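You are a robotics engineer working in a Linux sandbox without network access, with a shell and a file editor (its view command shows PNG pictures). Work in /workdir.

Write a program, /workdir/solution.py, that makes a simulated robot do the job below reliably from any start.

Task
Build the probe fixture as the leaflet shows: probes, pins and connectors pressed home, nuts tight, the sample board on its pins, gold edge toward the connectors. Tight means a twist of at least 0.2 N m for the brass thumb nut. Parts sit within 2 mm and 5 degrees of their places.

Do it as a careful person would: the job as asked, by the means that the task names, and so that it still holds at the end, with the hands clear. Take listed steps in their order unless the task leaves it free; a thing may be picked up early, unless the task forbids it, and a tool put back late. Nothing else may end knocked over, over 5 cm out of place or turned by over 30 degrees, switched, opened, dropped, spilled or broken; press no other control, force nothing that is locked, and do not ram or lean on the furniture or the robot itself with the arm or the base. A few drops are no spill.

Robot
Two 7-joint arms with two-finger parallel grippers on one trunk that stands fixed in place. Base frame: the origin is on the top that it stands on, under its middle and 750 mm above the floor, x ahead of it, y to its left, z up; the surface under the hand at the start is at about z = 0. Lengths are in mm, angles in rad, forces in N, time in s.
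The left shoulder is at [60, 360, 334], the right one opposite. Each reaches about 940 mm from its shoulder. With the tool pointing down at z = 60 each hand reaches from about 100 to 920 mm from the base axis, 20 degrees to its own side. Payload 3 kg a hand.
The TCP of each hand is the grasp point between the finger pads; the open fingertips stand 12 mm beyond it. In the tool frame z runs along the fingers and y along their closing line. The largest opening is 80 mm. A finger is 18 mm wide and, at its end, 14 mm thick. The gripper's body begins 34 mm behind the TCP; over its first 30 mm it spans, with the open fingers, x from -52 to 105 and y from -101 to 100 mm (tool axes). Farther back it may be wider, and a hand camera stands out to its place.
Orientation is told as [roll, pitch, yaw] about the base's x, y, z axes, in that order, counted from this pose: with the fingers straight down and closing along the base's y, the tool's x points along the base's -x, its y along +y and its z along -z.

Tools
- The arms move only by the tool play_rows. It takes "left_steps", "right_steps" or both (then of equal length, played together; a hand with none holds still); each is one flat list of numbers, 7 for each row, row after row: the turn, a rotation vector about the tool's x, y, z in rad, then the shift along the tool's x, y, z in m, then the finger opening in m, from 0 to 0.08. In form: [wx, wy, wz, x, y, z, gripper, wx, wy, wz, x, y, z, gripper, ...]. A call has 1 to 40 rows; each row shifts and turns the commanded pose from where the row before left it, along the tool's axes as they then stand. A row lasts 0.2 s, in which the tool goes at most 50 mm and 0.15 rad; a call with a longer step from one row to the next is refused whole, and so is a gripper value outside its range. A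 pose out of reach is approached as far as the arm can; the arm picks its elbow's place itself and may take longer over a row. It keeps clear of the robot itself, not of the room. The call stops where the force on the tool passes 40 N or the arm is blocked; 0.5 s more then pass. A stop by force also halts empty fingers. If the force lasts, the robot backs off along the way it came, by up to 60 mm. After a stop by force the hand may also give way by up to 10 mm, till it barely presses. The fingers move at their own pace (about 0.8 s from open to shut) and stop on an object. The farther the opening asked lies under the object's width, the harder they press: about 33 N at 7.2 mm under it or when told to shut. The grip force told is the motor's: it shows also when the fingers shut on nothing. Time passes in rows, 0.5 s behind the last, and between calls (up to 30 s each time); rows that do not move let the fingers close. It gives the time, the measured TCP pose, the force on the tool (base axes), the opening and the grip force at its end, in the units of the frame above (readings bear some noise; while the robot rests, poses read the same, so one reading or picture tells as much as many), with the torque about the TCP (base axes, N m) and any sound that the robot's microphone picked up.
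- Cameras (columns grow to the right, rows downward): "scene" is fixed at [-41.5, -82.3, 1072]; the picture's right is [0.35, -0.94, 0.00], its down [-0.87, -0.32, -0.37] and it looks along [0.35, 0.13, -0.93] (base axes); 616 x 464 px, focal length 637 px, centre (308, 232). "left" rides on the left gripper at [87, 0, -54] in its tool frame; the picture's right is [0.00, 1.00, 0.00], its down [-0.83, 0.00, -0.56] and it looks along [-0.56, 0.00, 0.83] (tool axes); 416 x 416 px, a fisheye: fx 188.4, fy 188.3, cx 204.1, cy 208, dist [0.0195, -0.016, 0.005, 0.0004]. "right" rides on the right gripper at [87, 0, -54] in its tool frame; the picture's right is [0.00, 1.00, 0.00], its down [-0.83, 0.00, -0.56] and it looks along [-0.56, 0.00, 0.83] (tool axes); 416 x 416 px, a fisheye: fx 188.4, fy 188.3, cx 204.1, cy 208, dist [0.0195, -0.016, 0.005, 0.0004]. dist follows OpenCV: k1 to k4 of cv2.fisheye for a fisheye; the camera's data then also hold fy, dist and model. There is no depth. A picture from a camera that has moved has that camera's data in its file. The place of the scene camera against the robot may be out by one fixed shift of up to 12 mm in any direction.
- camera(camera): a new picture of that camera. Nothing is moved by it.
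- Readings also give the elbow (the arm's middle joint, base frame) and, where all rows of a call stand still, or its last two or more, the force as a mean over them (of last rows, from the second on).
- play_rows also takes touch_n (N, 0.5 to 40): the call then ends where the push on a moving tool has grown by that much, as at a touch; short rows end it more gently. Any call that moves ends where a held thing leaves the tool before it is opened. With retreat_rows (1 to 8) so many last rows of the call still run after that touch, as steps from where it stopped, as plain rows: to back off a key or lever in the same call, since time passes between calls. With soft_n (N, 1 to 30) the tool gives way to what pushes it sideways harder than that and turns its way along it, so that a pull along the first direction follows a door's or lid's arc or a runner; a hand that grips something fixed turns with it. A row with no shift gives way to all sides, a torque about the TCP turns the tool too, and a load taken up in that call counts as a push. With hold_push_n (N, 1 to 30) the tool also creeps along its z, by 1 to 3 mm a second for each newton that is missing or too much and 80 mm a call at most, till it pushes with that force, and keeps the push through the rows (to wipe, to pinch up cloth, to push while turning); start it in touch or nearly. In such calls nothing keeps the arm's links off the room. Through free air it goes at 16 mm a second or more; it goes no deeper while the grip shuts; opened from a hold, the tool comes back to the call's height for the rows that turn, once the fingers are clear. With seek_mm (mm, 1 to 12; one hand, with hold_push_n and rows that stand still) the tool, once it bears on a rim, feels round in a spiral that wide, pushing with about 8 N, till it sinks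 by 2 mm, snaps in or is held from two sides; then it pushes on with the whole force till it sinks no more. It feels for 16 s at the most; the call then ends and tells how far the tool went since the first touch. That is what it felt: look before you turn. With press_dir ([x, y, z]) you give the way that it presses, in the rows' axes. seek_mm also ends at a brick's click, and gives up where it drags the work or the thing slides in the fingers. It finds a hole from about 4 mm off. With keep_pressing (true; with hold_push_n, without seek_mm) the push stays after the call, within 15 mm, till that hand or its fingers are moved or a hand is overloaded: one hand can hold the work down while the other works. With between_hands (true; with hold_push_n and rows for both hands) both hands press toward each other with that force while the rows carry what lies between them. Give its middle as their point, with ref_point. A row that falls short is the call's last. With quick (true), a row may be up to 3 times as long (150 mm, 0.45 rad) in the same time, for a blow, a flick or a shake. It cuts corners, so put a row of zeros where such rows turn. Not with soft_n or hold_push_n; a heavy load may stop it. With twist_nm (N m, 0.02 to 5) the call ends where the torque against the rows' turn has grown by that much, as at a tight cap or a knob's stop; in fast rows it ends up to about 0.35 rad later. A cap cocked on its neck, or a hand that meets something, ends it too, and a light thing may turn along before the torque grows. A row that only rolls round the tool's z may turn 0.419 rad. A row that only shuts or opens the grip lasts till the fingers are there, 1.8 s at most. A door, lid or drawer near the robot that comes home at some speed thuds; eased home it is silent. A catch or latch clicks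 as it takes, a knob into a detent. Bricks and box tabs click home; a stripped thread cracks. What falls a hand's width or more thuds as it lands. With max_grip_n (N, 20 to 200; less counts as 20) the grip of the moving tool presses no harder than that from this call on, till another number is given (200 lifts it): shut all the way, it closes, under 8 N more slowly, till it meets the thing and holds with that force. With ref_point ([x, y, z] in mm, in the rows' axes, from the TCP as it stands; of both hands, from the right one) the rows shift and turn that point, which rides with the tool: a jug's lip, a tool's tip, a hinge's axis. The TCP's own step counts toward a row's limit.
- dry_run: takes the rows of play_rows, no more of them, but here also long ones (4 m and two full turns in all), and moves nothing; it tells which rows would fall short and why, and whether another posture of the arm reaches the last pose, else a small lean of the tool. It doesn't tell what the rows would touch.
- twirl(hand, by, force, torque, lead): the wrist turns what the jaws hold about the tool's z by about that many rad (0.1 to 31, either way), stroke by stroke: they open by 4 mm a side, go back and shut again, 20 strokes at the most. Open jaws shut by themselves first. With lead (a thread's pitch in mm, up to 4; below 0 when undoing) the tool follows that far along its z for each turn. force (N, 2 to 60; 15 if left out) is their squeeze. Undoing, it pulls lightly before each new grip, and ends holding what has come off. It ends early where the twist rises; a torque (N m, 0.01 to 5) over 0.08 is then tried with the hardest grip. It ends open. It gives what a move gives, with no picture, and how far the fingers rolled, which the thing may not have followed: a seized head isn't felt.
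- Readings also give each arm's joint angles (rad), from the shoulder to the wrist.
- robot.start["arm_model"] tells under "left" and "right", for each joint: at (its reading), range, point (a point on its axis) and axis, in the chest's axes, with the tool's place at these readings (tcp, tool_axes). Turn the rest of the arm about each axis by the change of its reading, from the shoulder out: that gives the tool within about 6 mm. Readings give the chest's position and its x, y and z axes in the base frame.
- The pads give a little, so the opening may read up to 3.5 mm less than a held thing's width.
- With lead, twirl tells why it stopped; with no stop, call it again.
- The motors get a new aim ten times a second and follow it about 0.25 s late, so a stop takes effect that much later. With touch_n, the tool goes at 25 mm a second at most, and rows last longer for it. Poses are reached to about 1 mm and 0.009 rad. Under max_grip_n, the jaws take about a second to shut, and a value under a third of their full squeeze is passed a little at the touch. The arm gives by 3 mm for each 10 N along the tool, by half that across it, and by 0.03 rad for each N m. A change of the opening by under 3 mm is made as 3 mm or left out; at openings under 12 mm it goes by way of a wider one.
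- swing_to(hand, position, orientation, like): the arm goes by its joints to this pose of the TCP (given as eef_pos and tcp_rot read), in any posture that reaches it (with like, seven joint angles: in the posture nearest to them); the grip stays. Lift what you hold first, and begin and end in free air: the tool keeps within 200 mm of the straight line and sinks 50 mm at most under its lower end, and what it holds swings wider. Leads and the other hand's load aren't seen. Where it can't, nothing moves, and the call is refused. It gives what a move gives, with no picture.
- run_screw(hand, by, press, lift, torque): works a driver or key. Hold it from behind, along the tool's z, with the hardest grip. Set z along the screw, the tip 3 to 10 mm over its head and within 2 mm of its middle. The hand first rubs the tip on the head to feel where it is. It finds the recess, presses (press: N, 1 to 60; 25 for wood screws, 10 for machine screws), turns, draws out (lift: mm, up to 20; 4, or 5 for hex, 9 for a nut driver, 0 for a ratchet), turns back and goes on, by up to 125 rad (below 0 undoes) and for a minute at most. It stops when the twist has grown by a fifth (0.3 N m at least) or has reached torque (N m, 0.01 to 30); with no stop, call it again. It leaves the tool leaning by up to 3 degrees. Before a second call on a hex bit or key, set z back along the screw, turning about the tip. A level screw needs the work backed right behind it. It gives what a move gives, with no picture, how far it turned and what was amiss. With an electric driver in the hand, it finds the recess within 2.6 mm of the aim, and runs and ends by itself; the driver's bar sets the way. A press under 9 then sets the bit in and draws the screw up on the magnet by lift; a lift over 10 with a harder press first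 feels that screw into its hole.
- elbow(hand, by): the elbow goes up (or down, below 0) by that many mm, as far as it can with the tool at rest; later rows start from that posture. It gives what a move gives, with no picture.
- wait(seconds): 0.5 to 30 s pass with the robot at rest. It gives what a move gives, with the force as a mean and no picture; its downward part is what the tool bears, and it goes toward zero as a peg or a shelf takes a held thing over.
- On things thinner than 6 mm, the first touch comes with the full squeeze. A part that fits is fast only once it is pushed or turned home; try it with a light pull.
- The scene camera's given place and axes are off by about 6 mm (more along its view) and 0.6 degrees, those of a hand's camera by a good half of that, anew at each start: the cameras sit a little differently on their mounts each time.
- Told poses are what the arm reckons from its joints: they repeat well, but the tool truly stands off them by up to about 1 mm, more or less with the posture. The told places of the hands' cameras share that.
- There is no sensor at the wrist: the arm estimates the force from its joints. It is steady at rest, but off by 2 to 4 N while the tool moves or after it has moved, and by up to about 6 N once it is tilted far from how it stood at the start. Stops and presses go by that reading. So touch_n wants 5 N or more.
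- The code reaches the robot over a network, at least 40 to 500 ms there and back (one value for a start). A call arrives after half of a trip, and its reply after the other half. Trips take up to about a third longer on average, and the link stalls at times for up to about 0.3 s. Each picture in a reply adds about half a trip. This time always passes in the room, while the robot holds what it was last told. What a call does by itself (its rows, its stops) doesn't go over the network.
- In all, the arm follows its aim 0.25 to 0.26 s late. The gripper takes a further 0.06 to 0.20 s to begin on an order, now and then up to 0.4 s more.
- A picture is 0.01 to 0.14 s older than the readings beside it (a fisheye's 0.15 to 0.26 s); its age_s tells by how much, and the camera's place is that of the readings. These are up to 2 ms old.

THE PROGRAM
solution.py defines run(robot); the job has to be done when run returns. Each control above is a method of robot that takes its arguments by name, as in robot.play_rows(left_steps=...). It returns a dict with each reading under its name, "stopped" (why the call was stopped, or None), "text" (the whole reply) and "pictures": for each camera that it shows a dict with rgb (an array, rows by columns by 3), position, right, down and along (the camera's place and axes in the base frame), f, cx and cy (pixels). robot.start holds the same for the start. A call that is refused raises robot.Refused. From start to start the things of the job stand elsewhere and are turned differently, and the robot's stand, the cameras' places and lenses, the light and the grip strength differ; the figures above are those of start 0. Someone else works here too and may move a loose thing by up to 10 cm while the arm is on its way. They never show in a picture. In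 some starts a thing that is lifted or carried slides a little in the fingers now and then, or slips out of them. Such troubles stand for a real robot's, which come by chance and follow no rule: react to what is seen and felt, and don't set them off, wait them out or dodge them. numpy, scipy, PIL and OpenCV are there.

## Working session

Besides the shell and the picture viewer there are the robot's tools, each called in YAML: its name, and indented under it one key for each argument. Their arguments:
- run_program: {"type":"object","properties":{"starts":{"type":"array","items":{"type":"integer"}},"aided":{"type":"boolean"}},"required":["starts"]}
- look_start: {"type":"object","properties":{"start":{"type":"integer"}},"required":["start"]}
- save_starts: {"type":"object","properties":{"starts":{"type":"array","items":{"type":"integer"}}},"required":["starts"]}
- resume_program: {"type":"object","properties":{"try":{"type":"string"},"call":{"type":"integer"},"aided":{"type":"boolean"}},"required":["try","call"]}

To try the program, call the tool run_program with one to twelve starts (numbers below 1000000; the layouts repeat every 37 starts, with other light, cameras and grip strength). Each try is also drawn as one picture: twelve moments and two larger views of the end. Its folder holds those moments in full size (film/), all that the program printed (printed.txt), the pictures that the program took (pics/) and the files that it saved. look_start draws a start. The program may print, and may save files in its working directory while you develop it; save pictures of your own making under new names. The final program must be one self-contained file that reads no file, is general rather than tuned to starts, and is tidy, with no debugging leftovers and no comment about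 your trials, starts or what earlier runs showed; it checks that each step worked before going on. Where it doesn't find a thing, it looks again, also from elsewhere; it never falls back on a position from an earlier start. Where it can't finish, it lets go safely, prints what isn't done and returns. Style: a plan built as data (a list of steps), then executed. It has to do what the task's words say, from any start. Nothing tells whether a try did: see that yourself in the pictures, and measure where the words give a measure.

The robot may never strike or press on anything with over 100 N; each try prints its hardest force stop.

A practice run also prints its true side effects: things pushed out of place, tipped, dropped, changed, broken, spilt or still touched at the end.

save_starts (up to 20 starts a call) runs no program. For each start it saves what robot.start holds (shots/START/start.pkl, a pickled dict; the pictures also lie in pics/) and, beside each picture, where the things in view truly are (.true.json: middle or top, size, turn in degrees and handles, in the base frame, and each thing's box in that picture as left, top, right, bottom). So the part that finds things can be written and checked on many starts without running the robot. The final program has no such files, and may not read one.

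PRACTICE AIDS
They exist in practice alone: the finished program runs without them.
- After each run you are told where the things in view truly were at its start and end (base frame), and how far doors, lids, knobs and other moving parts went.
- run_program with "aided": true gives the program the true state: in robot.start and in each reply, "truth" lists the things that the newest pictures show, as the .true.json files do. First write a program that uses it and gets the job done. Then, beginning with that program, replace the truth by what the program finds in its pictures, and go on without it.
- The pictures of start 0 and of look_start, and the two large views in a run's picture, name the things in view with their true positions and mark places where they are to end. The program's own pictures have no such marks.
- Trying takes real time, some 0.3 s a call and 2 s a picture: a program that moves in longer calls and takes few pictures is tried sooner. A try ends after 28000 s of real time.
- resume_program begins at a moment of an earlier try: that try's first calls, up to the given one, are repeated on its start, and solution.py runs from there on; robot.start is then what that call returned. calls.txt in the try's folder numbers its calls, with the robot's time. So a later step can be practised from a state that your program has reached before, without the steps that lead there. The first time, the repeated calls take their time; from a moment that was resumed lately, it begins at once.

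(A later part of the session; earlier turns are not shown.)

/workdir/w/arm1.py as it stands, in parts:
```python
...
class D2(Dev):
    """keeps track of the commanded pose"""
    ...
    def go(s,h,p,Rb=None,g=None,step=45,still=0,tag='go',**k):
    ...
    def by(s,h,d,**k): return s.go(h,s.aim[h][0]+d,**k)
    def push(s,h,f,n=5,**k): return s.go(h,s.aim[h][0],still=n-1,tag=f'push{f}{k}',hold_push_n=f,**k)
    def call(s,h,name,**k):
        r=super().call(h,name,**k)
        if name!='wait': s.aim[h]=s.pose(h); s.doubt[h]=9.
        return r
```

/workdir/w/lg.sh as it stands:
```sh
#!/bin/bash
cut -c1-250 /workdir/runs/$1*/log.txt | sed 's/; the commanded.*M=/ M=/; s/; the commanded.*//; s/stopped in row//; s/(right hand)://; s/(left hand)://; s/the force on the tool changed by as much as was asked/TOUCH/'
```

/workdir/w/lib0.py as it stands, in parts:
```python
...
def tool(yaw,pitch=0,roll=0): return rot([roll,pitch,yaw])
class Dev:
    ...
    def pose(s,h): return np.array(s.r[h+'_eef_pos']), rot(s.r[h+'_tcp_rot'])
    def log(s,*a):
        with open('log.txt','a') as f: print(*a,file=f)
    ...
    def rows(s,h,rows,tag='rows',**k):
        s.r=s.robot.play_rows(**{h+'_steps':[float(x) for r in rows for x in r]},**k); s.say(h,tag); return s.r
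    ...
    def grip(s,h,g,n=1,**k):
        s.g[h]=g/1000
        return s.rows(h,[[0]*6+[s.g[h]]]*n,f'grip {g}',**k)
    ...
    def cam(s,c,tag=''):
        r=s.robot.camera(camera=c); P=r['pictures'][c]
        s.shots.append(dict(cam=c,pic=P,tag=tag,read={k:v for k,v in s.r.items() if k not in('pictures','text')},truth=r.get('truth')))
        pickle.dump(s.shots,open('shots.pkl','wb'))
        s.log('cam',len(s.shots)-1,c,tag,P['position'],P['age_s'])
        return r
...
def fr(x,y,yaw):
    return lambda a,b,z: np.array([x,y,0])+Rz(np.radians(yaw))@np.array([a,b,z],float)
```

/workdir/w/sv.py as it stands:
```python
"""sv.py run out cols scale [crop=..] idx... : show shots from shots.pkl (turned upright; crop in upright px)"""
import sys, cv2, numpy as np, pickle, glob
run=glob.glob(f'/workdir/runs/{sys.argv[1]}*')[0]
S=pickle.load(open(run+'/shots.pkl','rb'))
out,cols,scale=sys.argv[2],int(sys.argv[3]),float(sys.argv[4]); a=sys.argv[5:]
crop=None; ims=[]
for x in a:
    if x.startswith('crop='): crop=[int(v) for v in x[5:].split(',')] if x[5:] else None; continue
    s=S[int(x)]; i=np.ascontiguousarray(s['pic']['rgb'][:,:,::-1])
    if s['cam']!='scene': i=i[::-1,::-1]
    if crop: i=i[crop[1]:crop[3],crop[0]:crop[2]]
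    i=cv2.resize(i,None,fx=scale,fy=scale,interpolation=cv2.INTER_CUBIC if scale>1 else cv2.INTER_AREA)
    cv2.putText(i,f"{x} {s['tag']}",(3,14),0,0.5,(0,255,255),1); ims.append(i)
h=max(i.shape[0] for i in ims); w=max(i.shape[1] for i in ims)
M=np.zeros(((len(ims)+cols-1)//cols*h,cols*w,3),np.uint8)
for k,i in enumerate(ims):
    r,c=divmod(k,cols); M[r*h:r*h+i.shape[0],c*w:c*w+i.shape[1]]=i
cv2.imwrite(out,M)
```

View /workdir/w/m.png

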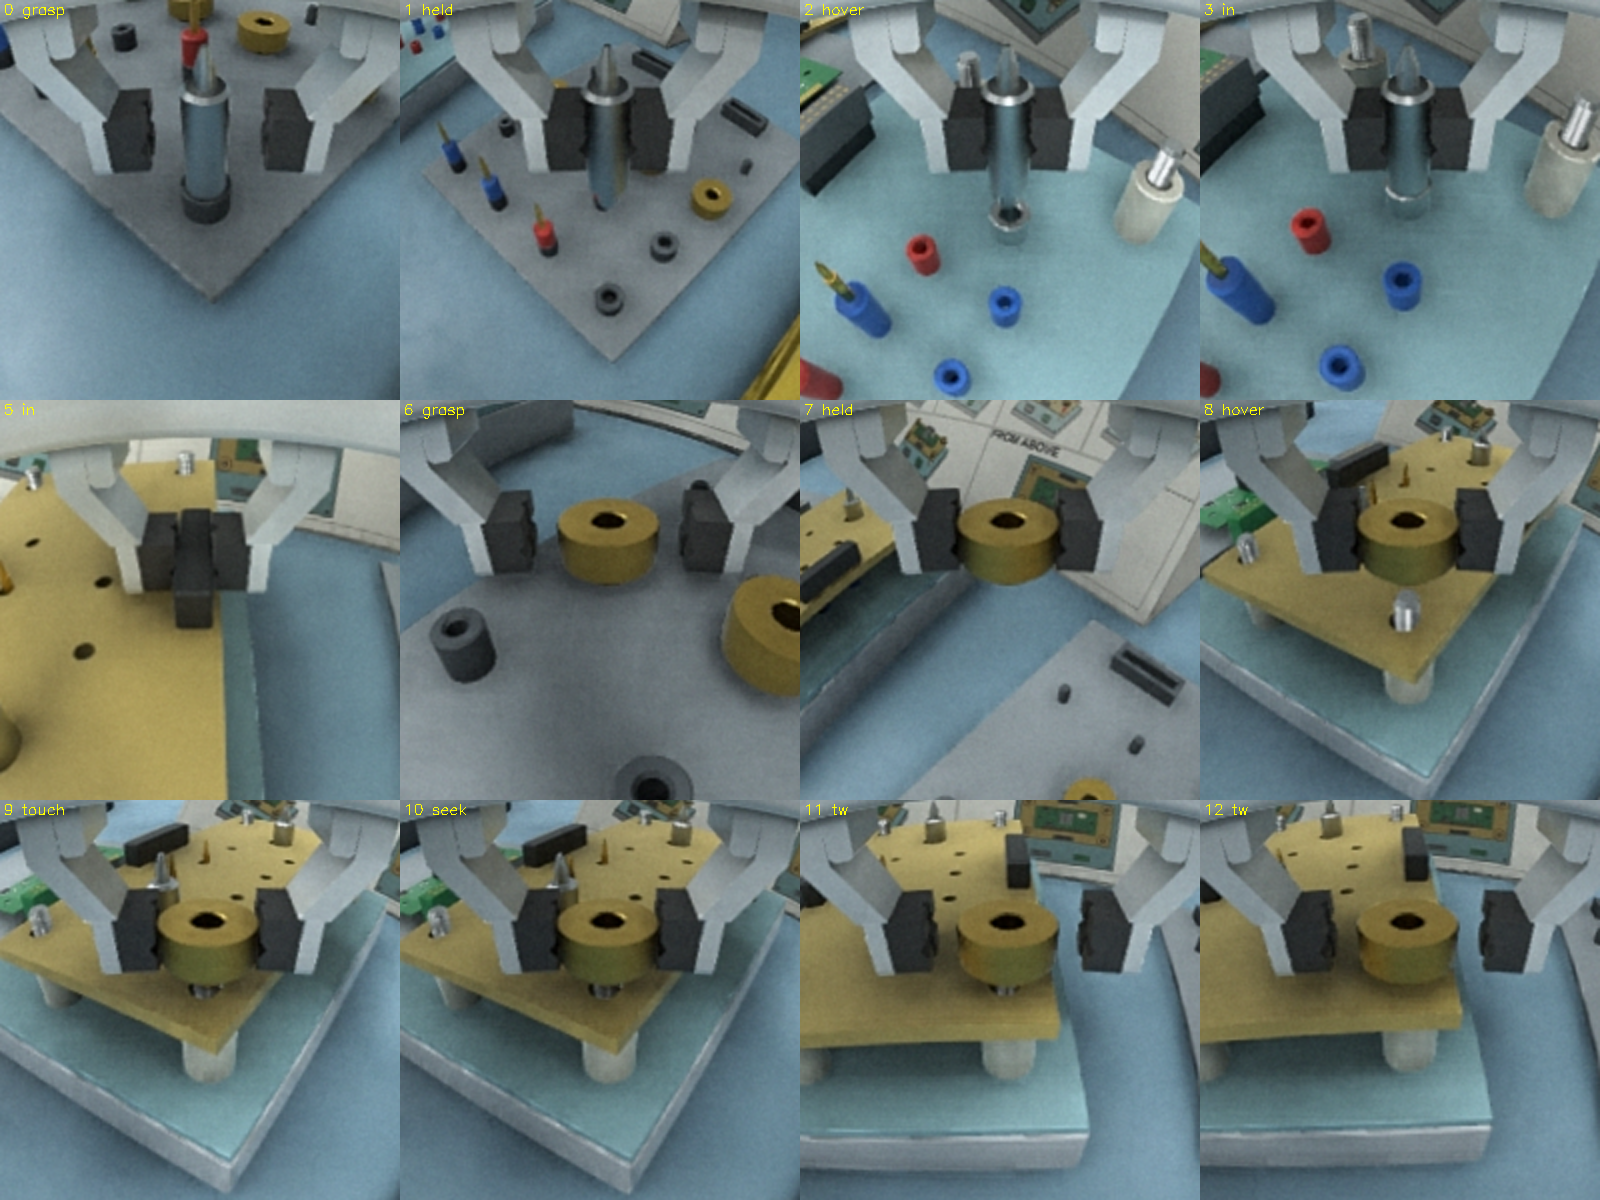

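```bash
cd /workdir; tail -3 runs/009_start0/calls.txt
cat > solution.py <<'E'
import sys; sys.path.insert(0,'/workdir/w')
from arm1 import *
def run(robot):
    d=D2(robot); d.M=True
    T=fr(262.05,-104.24,-1.85); B=fr(316.9,129.8,-172.0); Z=np.array([0,0,1.]); yb=np.radians(-172); BL=fr(316,130,-172.0)
    def pick(p,R,g,top=140):
        p=np.array(p,float)
        d.go(h,[p[0],p[1],top],R,g=g); d.go(h,p+Z*30,R); d.go(h,p,R,step=12); d.cam(h,'grasp')
        d.grip(h,0); d.go(h,p+Z*20,R,step=8); d.go(h,[p[0],p[1],top],R)
    h='right'
    d.call(h,'twirl',hand=h,by=31,lead=1.25,torque=0.3); d.cam(h,'tw')
    d.log(d.r['right_joint angles'])
    d.by(h,Z*50)
    R=tool(0.7)
    d.log('--- nut 2')
    pick(T(69,0,23),R,40)
    q=(-86,-18); R=tool(0.95+2.9)
    d.go(h,B(*q,140),tool(2.2)); d.go(h,B(*q,140),R);d.log(d.r['right_joint angles']); d.go(h,B(*q,97),R,step=20); d.cam(h,'hover')
    r=d.go(h,B(*q,89),R,step=1,touch_n=5); d.cam(h,'touch')
    def turn(a,down,g,**k):
        n=int(np.ceil(abs(a)/.41)); d.g[h]=g/1000
        r=d.rows(h,[[0,0,a/n,0,0,down/n/1000,d.g[h]]]*n,f'turn {a}',**k); d.log(d.r['right_joint angles']); return r
    for i in range(7):
        r=turn(5.2,1.25*5.2/6.283,0,twist_nm=0.3)
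        if r['stopped']: break
        d.grip(h,34); turn(-5.2,0,34); d.grip(h,0)
    d.cam(h,'turned'); d.call(h,'wait',seconds=1)
    d.grip(h,34); d.aim[h]=d.pose(h)
    d.call(h,'twirl',hand=h,by=1,lead=1.25,torque=0.3); d.cam(h,'tw')
    d.by(h,Z*50); d.go(h,[330,-100,200],tool(0.7),g=80); d.go(h,[380,-330,200],tool(0),g=80)
    h='left'; d.log('--- board'); R=tool(np.radians(6))
    pick([332,311,34],R,50); d.cam(h,'held')
    R=tool(yb+2*np.pi); d.go(h,BL(0,20,150),tool(1.5)); d.log(d.r['left_joint angles'])
    R=tool(yb); d.go(h,BL(0,20,150),tool(-0.5)); d.go(h,BL(0,20,150),R); d.go(h,BL(0,20,113),R,step=20); d.cam(h,'hover')
    d.go(h,BL(0,20,92),R,step=3,touch_n=5); d.cam(h,'touch')
E
```

```text
200 394.6 s camera
201 462.2 s twirl
202 462.6 s camera
```

```bash
cd /workdir && python3 - <<'E'
s=open('solution.py').read()
s=s.replace("q=(-86,-18); R=tool(0.95+2.9)","q=(86,-18); R=tool(4.6)")
s=s.replace("    R=tool(yb+2*np.pi); d.go(h,BL(0,20,150),tool(1.5)); d.log(d.r['left_joint angles'])\n","")
open('solution.py','w').write(s)
E
ls runs/009_start0/film
```

```text
00_257s.png
01_272s.png
02_272s.png
03_288s.png
04_305s.png
05_325s.png
06_325s.png
07_343s.png
08_394s.png
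09_462s.png
10_462s.png
11_463s.png
```

resume_program:
  try: "runs/009_start0"
  call: 202
  aided: true

```text
start 0: the program ran to its end; ended at 635 s after 47 calls; force stops 1, the hardest at 40 N; side effects: sample board is still touched; picture: runs/010_start0/film.png
truly, at the start (base frame, mm): fixture base middle [316.0, 130.0, 40.0], turned -172.0 degrees; white spacer middle [412.0, -135.0, 22.0], turned 73.0 degrees; white spacer middle [377.0, -108.0, 22.0], turned -92.0 degrees; white spacer middle [375.0, -158.0, 22.0], turned -92.0 degrees; white spacer middle [398.0, -227.0, 22.0], turned -39.0 degrees; guide plate middle [403.0, 441.0, 25.0], turned -176.0 degrees; green sample board middle [332.0, 311.0, 28.0], turned 6.0 degrees; red probe middle [237.0, -153.0, 32.0], turned -92.0 degrees; blue probe middle [240.0, -53.0, 32.0], turned -92.0 degrees; red probe middle [283.0, -155.0, 32.0], turned -92.0 degrees; blue probe middle [239.0, -103.0, 32.0], turned -92.0 degrees; blue probe middle [285.0, -105.0, 32.0], turned -92.0 degrees; red probe middle [286.0, -55.0, 32.0], turned -92.0 degrees; locating pin middle [235.0, -203.0, 38.0], turned -92.0 degrees; locating pin middle [281.0, -205.0, 38.0], turned -92.0 degrees; grey connector middle [423.0, -89.0, 25.0], turned -92.0 degrees
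truly, at the end (base frame, mm): fixture base middle [316.0, 130.0, 40.0], turned -172.0 degrees; white spacer middle [409.0, 84.0, 49.0], turned 73.0 degrees; guide plate middle [318.0, 111.0, 73.0], turned -172.0 degrees; green sample board middle [319.0, 115.0, 103.0], turned -172.0 degrees; red probe middle [237.0, -153.0, 32.0], turned -92.0 degrees; blue probe middle [240.0, -53.0, 32.0], turned -92.0 degrees; red probe middle [283.0, -155.0, 32.0], turned -92.0 degrees; blue probe middle [239.0, -103.0, 32.0], turned -92.0 degrees; grey connector middle [351.0, 201.0, 51.0], turned -172.0 degrees; green connector middle [262.0, 189.0, 51.0], turned -172.0 degrees; brass thumb nut middle [239.0, 60.0, 76.0], turned -93.0 degrees; brass thumb nut middle [228.0, 136.0, 81.0], turned 14.0 degrees; brass thumb nut middle [329.0, -156.0, 15.0], turned -92.0 degrees; brass thumb nut middle [327.0, -206.0, 15.0], turned -92.0 degrees; folded yellow t-shirt middle [377.0, -426.0, 29.0], turned -89.0 degrees; folded yellow t-shirt middle [395.0, -433.0, 9.0], turned -91.0 degrees
```

```bash
cd /workdir; cut -c1-300 runs/010*/log.txt | sed 's/; the commanded.*M=/ M=/' | grep -v '^cam'; python3 w/sv.py 010 w/m.png 4 2 crop=108,60,308,260 0 2 3 4 5 crop=58,40,358,340 6 7 8 9
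```

```text
twirl t=526.9 p=[239.5,60.0,87.5] r=[0.009,-0.002,3.095] F=[1.0,1.4,0.6] o=39.8 g=0.2  M=[-0.22, 0.11, -0.11]
   | fingers rolled: 12.723 | strokes: 5
[-1.361, -0.283, 2.588, 2.522, 0.372, 0.412, -2.194]
go [239.5  60.  137.5] t=528.6 p=[239.0,59.6,137.8] r=[0.007,-0.002,3.096] F=[2.9,1.4,0.5] o=39.8 g=0.1  M=[-0.07, 0.32, -0.19]
--- nut 2
go [ 331.  -106.5  140. ] t=533.0 p=[331.3,-105.7,139.9] r=[-0.002,-0.002,0.691] F=[-0.2,0.2,0.5] o=39.8 g=0.0  M=[0.03, 0.12, -0.18]
go [ 331.  -106.5   53. ] t=534.5 p=[331.0,-107.1,53.4] r=[0.0,0.0,0.703] F=[2.9,1.1,0.8] o=39.8 g=0.0  M=[-0.02, 0.36, 0.01]
go [ 331.  -106.5   23. ] t=536.0 p=[331.0,-106.5,22.6] r=[-0.002,0.0,0.703] F=[1.2,0.0,3.0] o=39.8 g=0.1  M=[0.14, 0.19, 0.01]
grip 0 t=537.7 p=[330.9,-106.6,22.8] r=[-0.002,0.0,0.703] F=[1.4,0.1,3.0] o=25.2 g=33.5  M=[0.13, 0.2, 0.0]
go [ 331.  -106.5   43. ] t=539.2 p=[330.4,-106.7,42.6] r=[-0.002,0.0,0.703] F=[1.9,0.7,-0.5] o=25.2 g=32.8  M=[0.03, 0.29, -0.16]
go [ 331.  -106.5  140. ] t=541.1 p=[331.2,-106.2,140.3] r=[0.002,0.001,0.702] F=[0.7,0.9,0.4] o=25.2 g=33.4  M=[0.09, 0.23, -0.27]
go [229.2 135.7 140. ] t=544.1 p=[228.9,136.2,139.7] r=[0.0,-0.002,2.201] F=[2.7,-0.9,1.5] o=25.2 g=32.8  M=[0.15, 0.19, -0.09]
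go [229.2 135.7 140. ] t=548.6 p=[229.1,136.0,139.7] r=[0.001,0.0,-1.69] F=[3.5,-0.2,0.4] o=25.2 g=33.1  M=[0.09, 0.32, -0.16]
[-1.271, -0.295, 2.529, 2.309, 0.293, 0.607, -3.557]
go [229.2 135.7  97. ] t=550.0 p=[229.4,136.1,97.6] r=[0.002,0.002,-1.68] F=[-0.1,1.8,1.4] o=25.2 g=32.5  M=[-0.15, 0.0, -0.13]
go [229.2 135.7  89. ] t=552.7 p=[229.1,135.5,92.3] r=[0.002,0.0,-1.68] F=[2.3,0.1,1.2] o=25.2 g=32.9 stopped in row 7 (right hand): the force on the tool changed by as much as was asked M=[0.03, 0.26, -0.08]
turn 5.2 t=556.9 p=[229.1,135.5,91.5] r=[0.002,-0.002,-0.591] F=[2.5,0.2,1.5] o=25.2 g=32.4  M=[-0.03, 0.23, -0.07]
[-0.817, -0.71, 2.101, 2.241, 0.965, 0.752, 1.192]
grip 34 t=558.6 p=[229.1,135.5,91.5] r=[0.002,-0.002,-0.602] F=[2.4,0.2,1.0] o=34.0 g=0.1  M=[-0.02, 0.22, -0.08]
turn -5.2 t=562.1 p=[229.0,135.9,91.2] r=[0.002,-0.002,-1.672] F=[0.4,0.8,1.3] o=34.0 g=0.0  M=[-0.11, 0.2, -0.18]
[-1.616, -0.368, 2.878, 2.307, 0.199, 0.487, -3.508]
grip 0 t=563.3 p=[229.2,136.2,91.2] r=[0.002,-0.002,-1.679] F=[0.2,0.9,1.9] o=25.2 g=32.5  M=[-0.11, 0.21, -0.16]
turn 5.2 t=566.8 p=[228.7,135.8,90.5] r=[0.001,0.0,-0.602] F=[-2.4,-3.9,3.3] o=25.2 g=33.0  M=[0.05, 0.06, -0.07]
[-0.822, -0.71, 2.107, 2.239, 0.965, 0.752, 1.203]
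grip 34 t=568.4 p=[228.7,135.8,90.6] r=[0.0,0.002,-0.611] F=[0.8,1.1,0.4] o=34.0 g=0.0  M=[-0.03, 0.09, -0.04]
turn -5.2 t=571.9 p=[229.0,135.9,90.1] r=[0.002,0.0,-1.677] F=[2.3,1.0,1.5] o=34.0 g=0.1  M=[-0.07, 0.37, -0.25]
[-1.616, -0.372, 2.878, 2.309, 0.202, 0.482, -3.506]
grip 0 t=573.1 p=[229.0,135.8,90.0] r=[0.001,0.0,-1.682] F=[2.2,1.5,1.1] o=25.2 g=32.8  M=[-0.13, 0.37, -0.22]
turn 5.2 t=576.6 p=[229.0,135.0,89.5] r=[0.0,-0.002,1.367] F=[1.8,0.5,0.8] o=24.8 g=33.2 stopped in row 9 (right hand): the torque grew by the amount asked M=[-0.08, 0.41, 0.01]
[-0.829, -0.703, 2.114, 2.243, 0.962, 0.742, -0.768]
wait t=578.9 p=[229.0,135.0,89.5] r=[0.0,-0.002,1.369] F=[2.6,1.3,1.0] o=24.8 g=33.2  M=[-0.04, 0.4, -0.03]
grip 34 t=580.6 p=[229.1,135.0,89.5] r=[0.0,-0.002,1.369] F=[2.4,1.4,0.8] o=34.0 g=0.1  M=[-0.05, 0.39, 0.0]
twirl t=605.1 p=[229.4,135.0,89.2] r=[-0.003,0.002,2.466] F=[1.3,-1.3,0.6] o=39.1 g=0.0  M=[0.18, 0.26, -0.01]
   | fingers rolled: 0.995 | strokes: 2
go [229.4 135.  139.2] t=606.9 p=[229.5,134.7,138.7] r=[-0.003,0.0,2.466] F=[1.5,1.2,0.6] o=34.3 g=0.0  M=[-0.02, 0.22, -0.16]
go [ 330. -100.  200.] t=610.3 p=[329.9,-99.7,200.2] r=[0.0,-0.005,0.697] F=[2.2,2.5,1.4] o=79.9 g=0.0  M=[-0.19, 0.4, -0.15]
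go [ 380. -330.  200.] t=612.3 p=[379.6,-330.0,200.6] r=[0.007,-0.002,0.0] F=[1.4,1.6,0.8] o=79.9 g=0.1  M=[-0.09, 0.4, -0.15]
--- board
go [332. 311. 140.] t=616.0 p=[332.0,311.0,140.2] r=[0.002,-0.003,0.103] F=[0.4,0.6,0.2] o=50.0 g=0.0  M=[-0.08, 0.09, -0.02]
go [332. 311.  64.] t=617.2 p=[332.1,310.7,64.1] r=[0.002,-0.002,0.103] F=[0.1,-1.2,-1.4] o=50.0 g=0.1  M=[0.03, 0.2, 0.14]
go [332. 311.  34.] t=618.6 p=[331.6,311.4,33.7] r=[0.0,0.005,0.103] F=[-0.1,-0.2,-1.9] o=50.0 g=0.0  M=[-0.05, 0.1, 0.03]
grip 0 t=621.0 p=[332.0,310.6,33.1] r=[0.0,0.007,0.103] F=[0.0,0.3,-2.0] o=27.2 g=32.9  M=[-0.12, 0.15, 0.03]
go [332. 311.  54.] t=622.5 p=[331.9,310.7,53.9] r=[0.0,0.007,0.103] F=[0.1,0.9,-2.0] o=27.2 g=32.8  M=[-0.19, 0.03, 0.05]
go [332. 311. 140.] t=623.8 p=[332.0,310.8,139.5] r=[-0.002,0.001,0.103] F=[-0.5,-0.3,-1.9] o=27.2 g=32.7  M=[-0.06, 0.13, -0.1]
go [318.8 110.2 150. ] t=626.3 p=[319.1,109.3,149.6] r=[0.0,0.0,-0.496] F=[0.2,0.6,-1.9] o=27.2 g=33.0  M=[-0.2, 0.11, -0.05]
go [318.8 110.2 150. ] t=630.7 p=[319.4,110.4,150.0] r=[0.002,-0.002,-2.995] F=[-0.6,0.4,-1.8] o=27.2 g=33.2  M=[-0.17, 0.04, -0.05]
go [318.8 110.2 113. ] t=632.0 p=[319.4,110.2,113.0] r=[0.004,-0.001,-3.005] F=[-0.7,1.1,-0.4] o=27.2 g=32.9  M=[-0.17, 0.0, 0.05]
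go [318.8 110.2  92. ] t=634.0 p=[319.8,110.0,108.6] r=[0.002,0.003,-3.004] F=[-1.2,0.2,0.6] o=27.2 g=32.8 stopped in row 4 (left hand): the force on the tool changed by as much as was asked M=[-0.01, -0.08, 0.01]
```

View /workdir/w/m.png

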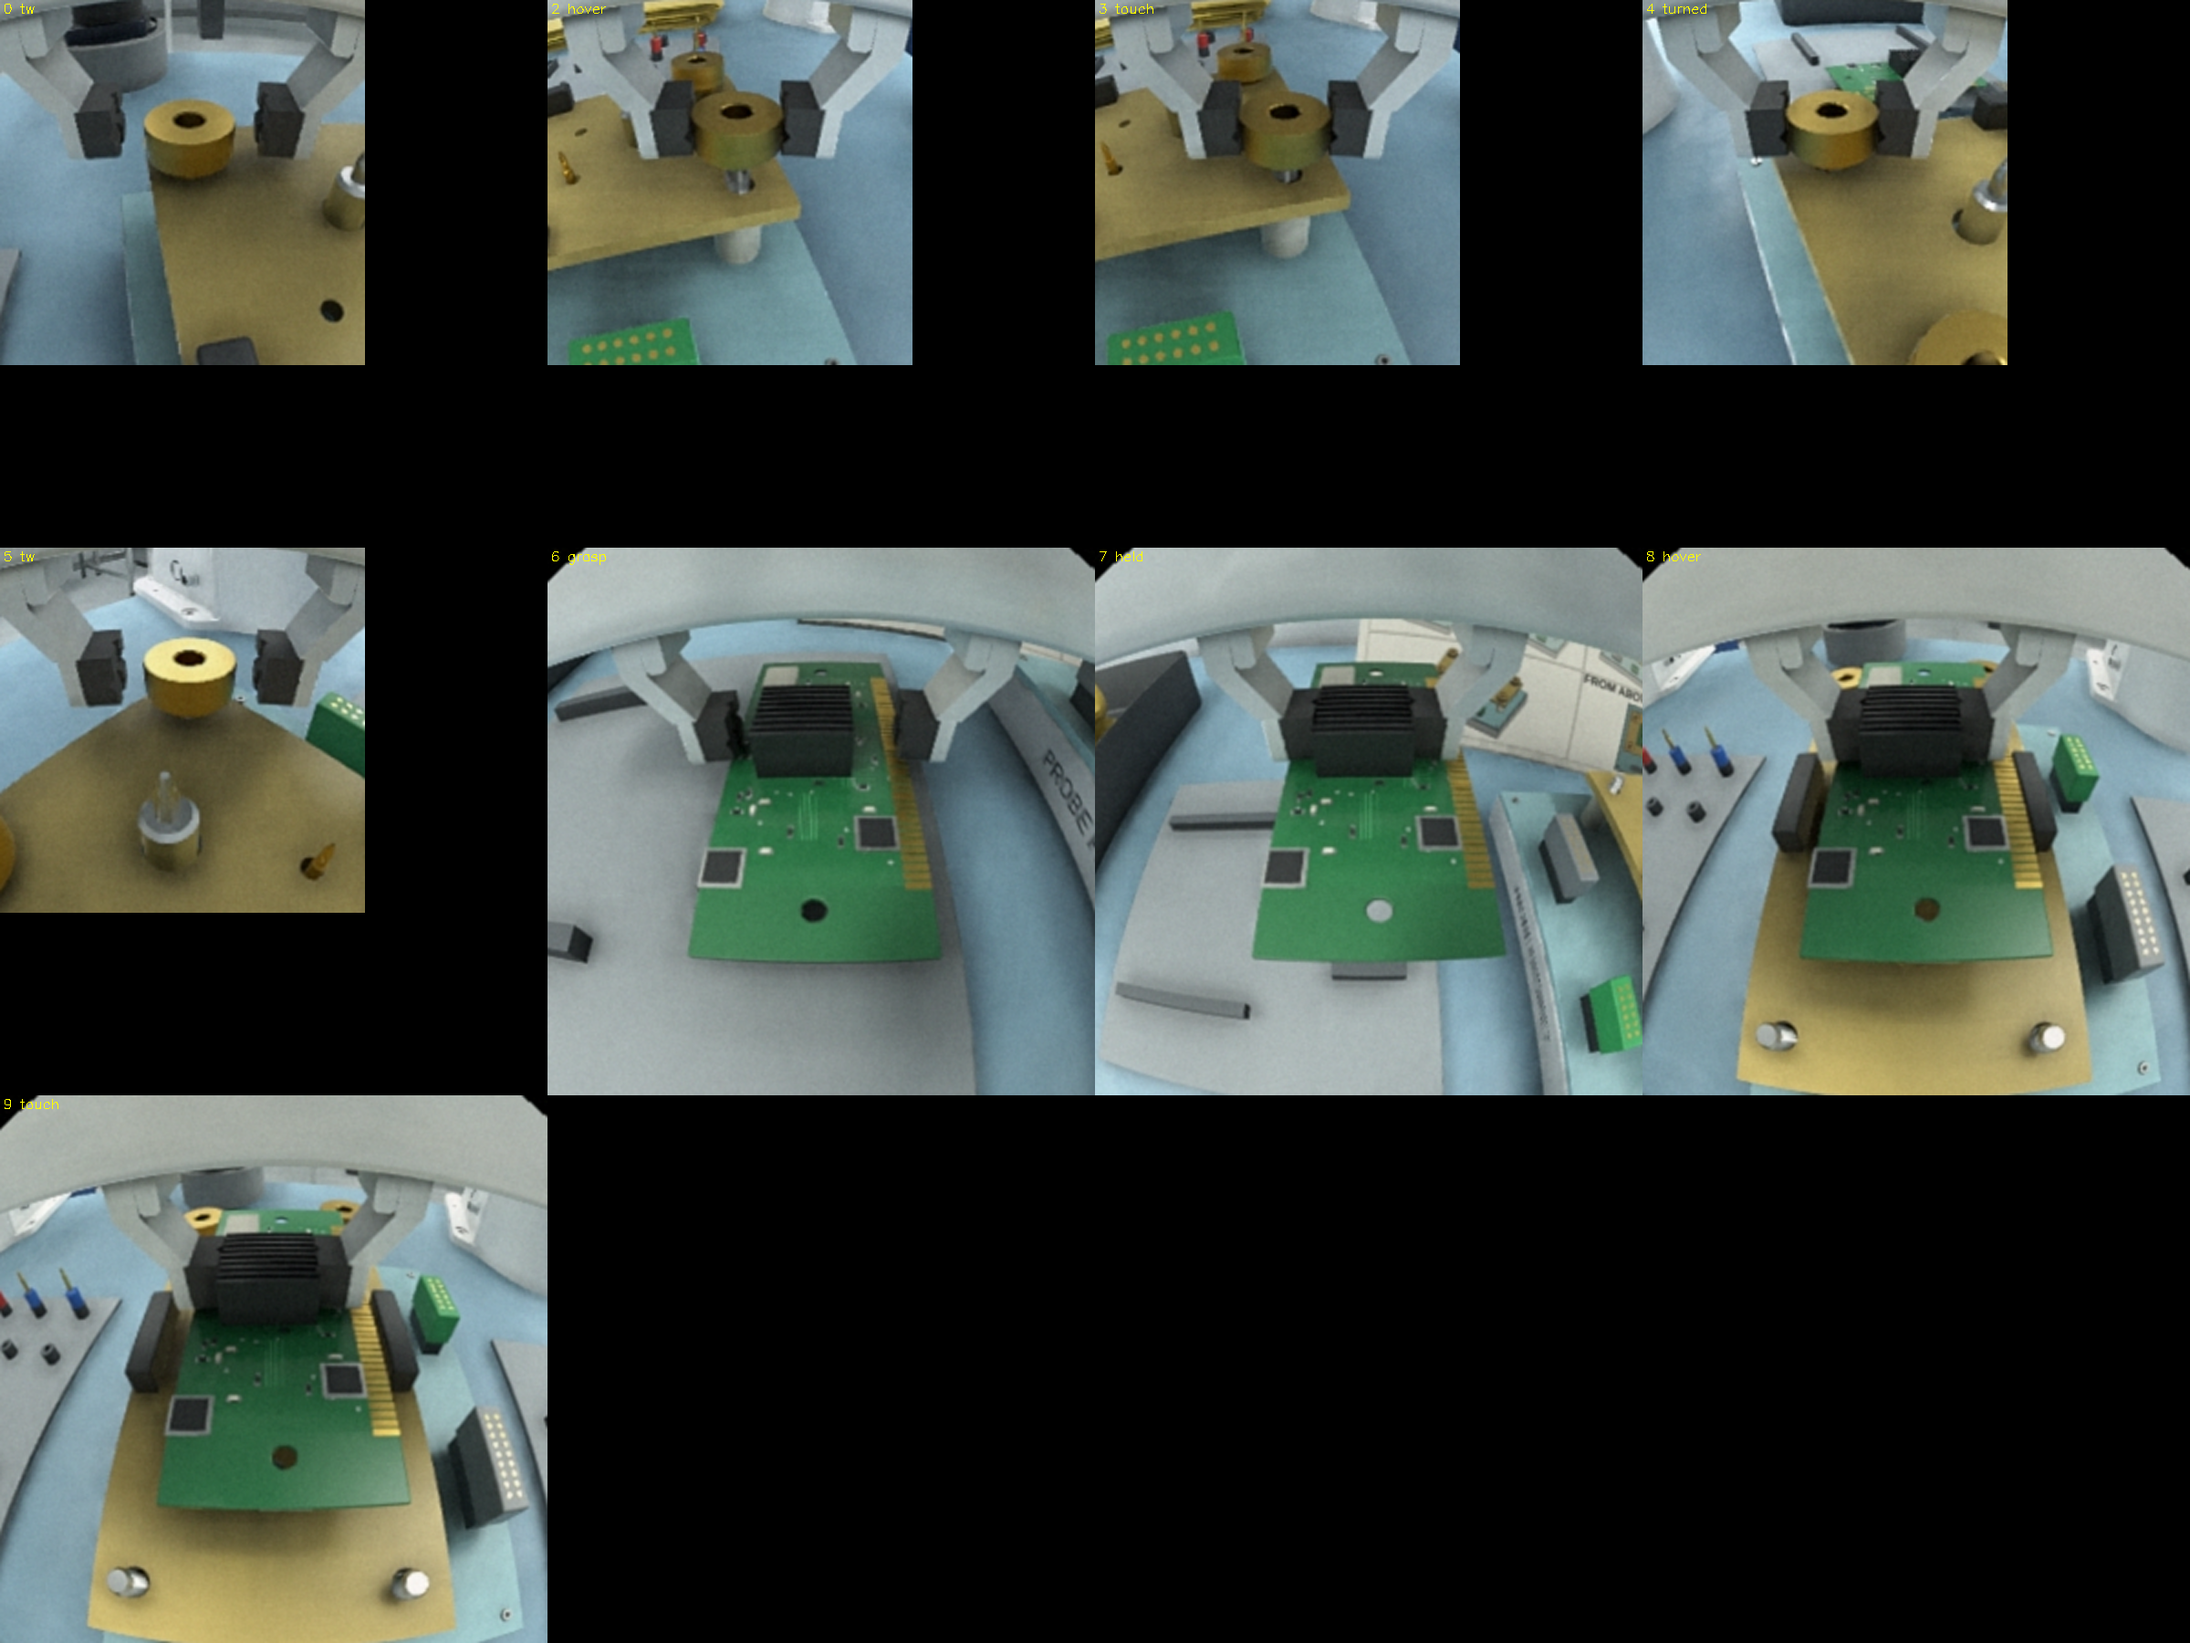

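```bash
cd /workdir
grep -n . runs/010_start0/calls.txt | sed -n 228,240p
cat > solution.py <<'E'
import sys; sys.path.insert(0,'/workdir/w')
from arm1 import *
def run(robot):
    d=D2(robot); d.M=True
    T=fr(262.05,-104.24,-1.85); B=fr(316.9,129.8,-172.0); Z=np.array([0,0,1.]); yb=np.radians(-172); BL=fr(316,130,-172.0)
    def pick(p,R,g,top=140):
        p=np.array(p,float)
        d.go(h,[p[0],p[1],top],R,g=g); d.go(h,p+Z*30,R); d.go(h,p,R,step=12); d.cam(h,'grasp')
        d.grip(h,0); d.go(h,p+Z*20,R,step=8); d.go(h,[p[0],p[1],top],R)
    h='right'; d.g[h]=.034
    def turn(a,down,g):
        n=int(np.ceil(abs(a)/.41)); return [[0,0,a/n,0,0,down/n/1000,g/1000]]*n
    def still(g,n=1): return [[0]*6+[g/1000]]*n
    d.go(h,B(86,-18,89.),tool(3.6),g=34)
    for i in range(3):
        st=still(0)+turn(3.25,.776,0)+still(0)+still(34)+turn(-3.25,0,34)+still(34)
        d.rows(h,st*(1 if i==2 else 1),'stroke'); d.rows(h,st,'stroke'); d.log(d.r['right_joint angles'])
    d.cam(h,'turned')
    for j in range(2):
        d.rows(h,still(0),'shut')
        for i in range(16):
            d.rows(h,turn(.2,0.0,0)+still(0,2),'step')
        d.rows(h,still(34)+turn(-3.2,0,34)+still(34),'back')
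        d.log(robot.camera(camera=h).get('truth'))
    d.aim[h]=d.pose(h); d.g[h]=.034
    d.by(h,Z*30); d.go(h,B(86,58,120),tool(2)); d.go(h,B(86,58,84.5),step=15)
    d.call(h,'twirl',hand=h,by=3,lead=1.5,torque=0.3); d.log(d.r['text']);d.log(robot.camera(camera=h).get('truth'))
    d.by(h,Z*50); d.go(h,[330,-100,200],tool(0.7),g=80); d.go(h,[380,-330,200],tool(0),g=80)
    h='left'; d.log('--- board'); R=tool(np.radians(6))
    pick([331.5,316,34],R,50); d.cam(h,'held')
    R=tool(yb); d.go(h,BL(0,25,150),tool(-0.5)); d.go(h,BL(0,25,150),R); d.go(h,BL(0,25,113),R,step=20); d.cam(h,'hover')
    d.go(h,BL(0,25,92),R,step=2,touch_n=5); d.cam(h,'touch')
    if d.pose(h)[0][2]>100: d.push(h,6,seek_mm=3); d.cam(h,'seek')
    d.grip(h,40); d.by(h,Z*60); d.cam(h,'done')
E
```

```text
228:228 576.9 s camera
229:229 578.9 s wait
230:230 580.6 s play_rows
231:231 605.1 s twirl
232:232 605.5 s camera
233:233 606.9 s play_rows
234:234 610.3 s play_rows
235:235 612.3 s play_rows
236:236 616.0 s play_rows
237:237 617.2 s play_rows
238:238 618.6 s play_rows
239:239 618.9 s camera
240:240 621.0 s play_rows
```

resume_program:
  try: "runs/010_start0"
  call: 232
  aided: true

```text
start 0: the program ran to its end; ended at 766 s after 73 calls; force stops 0; side effects: none; picture: runs/011_start0/film.png
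truly, at the start (base frame, mm): fixture base middle [316.0, 130.0, 40.0], turned -172.0 degrees; white spacer middle [412.0, -135.0, 22.0], turned 73.0 degrees; white spacer middle [377.0, -108.0, 22.0], turned -92.0 degrees; white spacer middle [375.0, -158.0, 22.0], turned -92.0 degrees; white spacer middle [398.0, -227.0, 22.0], turned -39.0 degrees; guide plate middle [403.0, 441.0, 25.0], turned -176.0 degrees; green sample board middle [332.0, 311.0, 28.0], turned 6.0 degrees; red probe middle [237.0, -153.0, 32.0], turned -92.0 degrees; blue probe middle [240.0, -53.0, 32.0], turned -92.0 degrees; red probe middle [283.0, -155.0, 32.0], turned -92.0 degrees; blue probe middle [239.0, -103.0, 32.0], turned -92.0 degrees; blue probe middle [285.0, -105.0, 32.0], turned -92.0 degrees; red probe middle [286.0, -55.0, 32.0], turned -92.0 degrees; locating pin middle [235.0, -203.0, 38.0], turned -92.0 degrees; locating pin middle [281.0, -205.0, 38.0], turned -92.0 degrees; grey connector middle [423.0, -89.0, 25.0], turned -92.0 degrees
truly, at the end (base frame, mm): fixture base middle [316.0, 130.0, 40.0], turned -172.0 degrees; white spacer middle [409.0, 84.0, 49.0], turned 73.0 degrees; guide plate middle [318.0, 111.0, 73.0], turned -172.0 degrees; green sample board middle [319.0, 112.0, 92.0], turned -171.0 degrees; red probe middle [237.0, -153.0, 32.0], turned -92.0 degrees; blue probe middle [240.0, -53.0, 32.0], turned -92.0 degrees; red probe middle [283.0, -155.0, 32.0], turned -92.0 degrees; blue probe middle [239.0, -103.0, 32.0], turned -92.0 degrees; locating pin middle [374.0, 119.0, 65.0], turned -89.0 degrees; grey connector middle [351.0, 201.0, 51.0], turned -172.0 degrees; green connector middle [262.0, 189.0, 51.0], turned -172.0 degrees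; brass thumb nut middle [239.0, 60.0, 76.0], turned -95.0 degrees; brass thumb nut middle [228.0, 136.0, 76.0], turned 123.0 degrees; brass thumb nut middle [329.0, -156.0, 15.0], turned -92.0 degrees; brass thumb nut middle [327.0, -206.0, 15.0], turned -92.0 degrees; folded yellow t-shirt middle [377.0, -426.0, 29.0], turned -89.0 degrees
```

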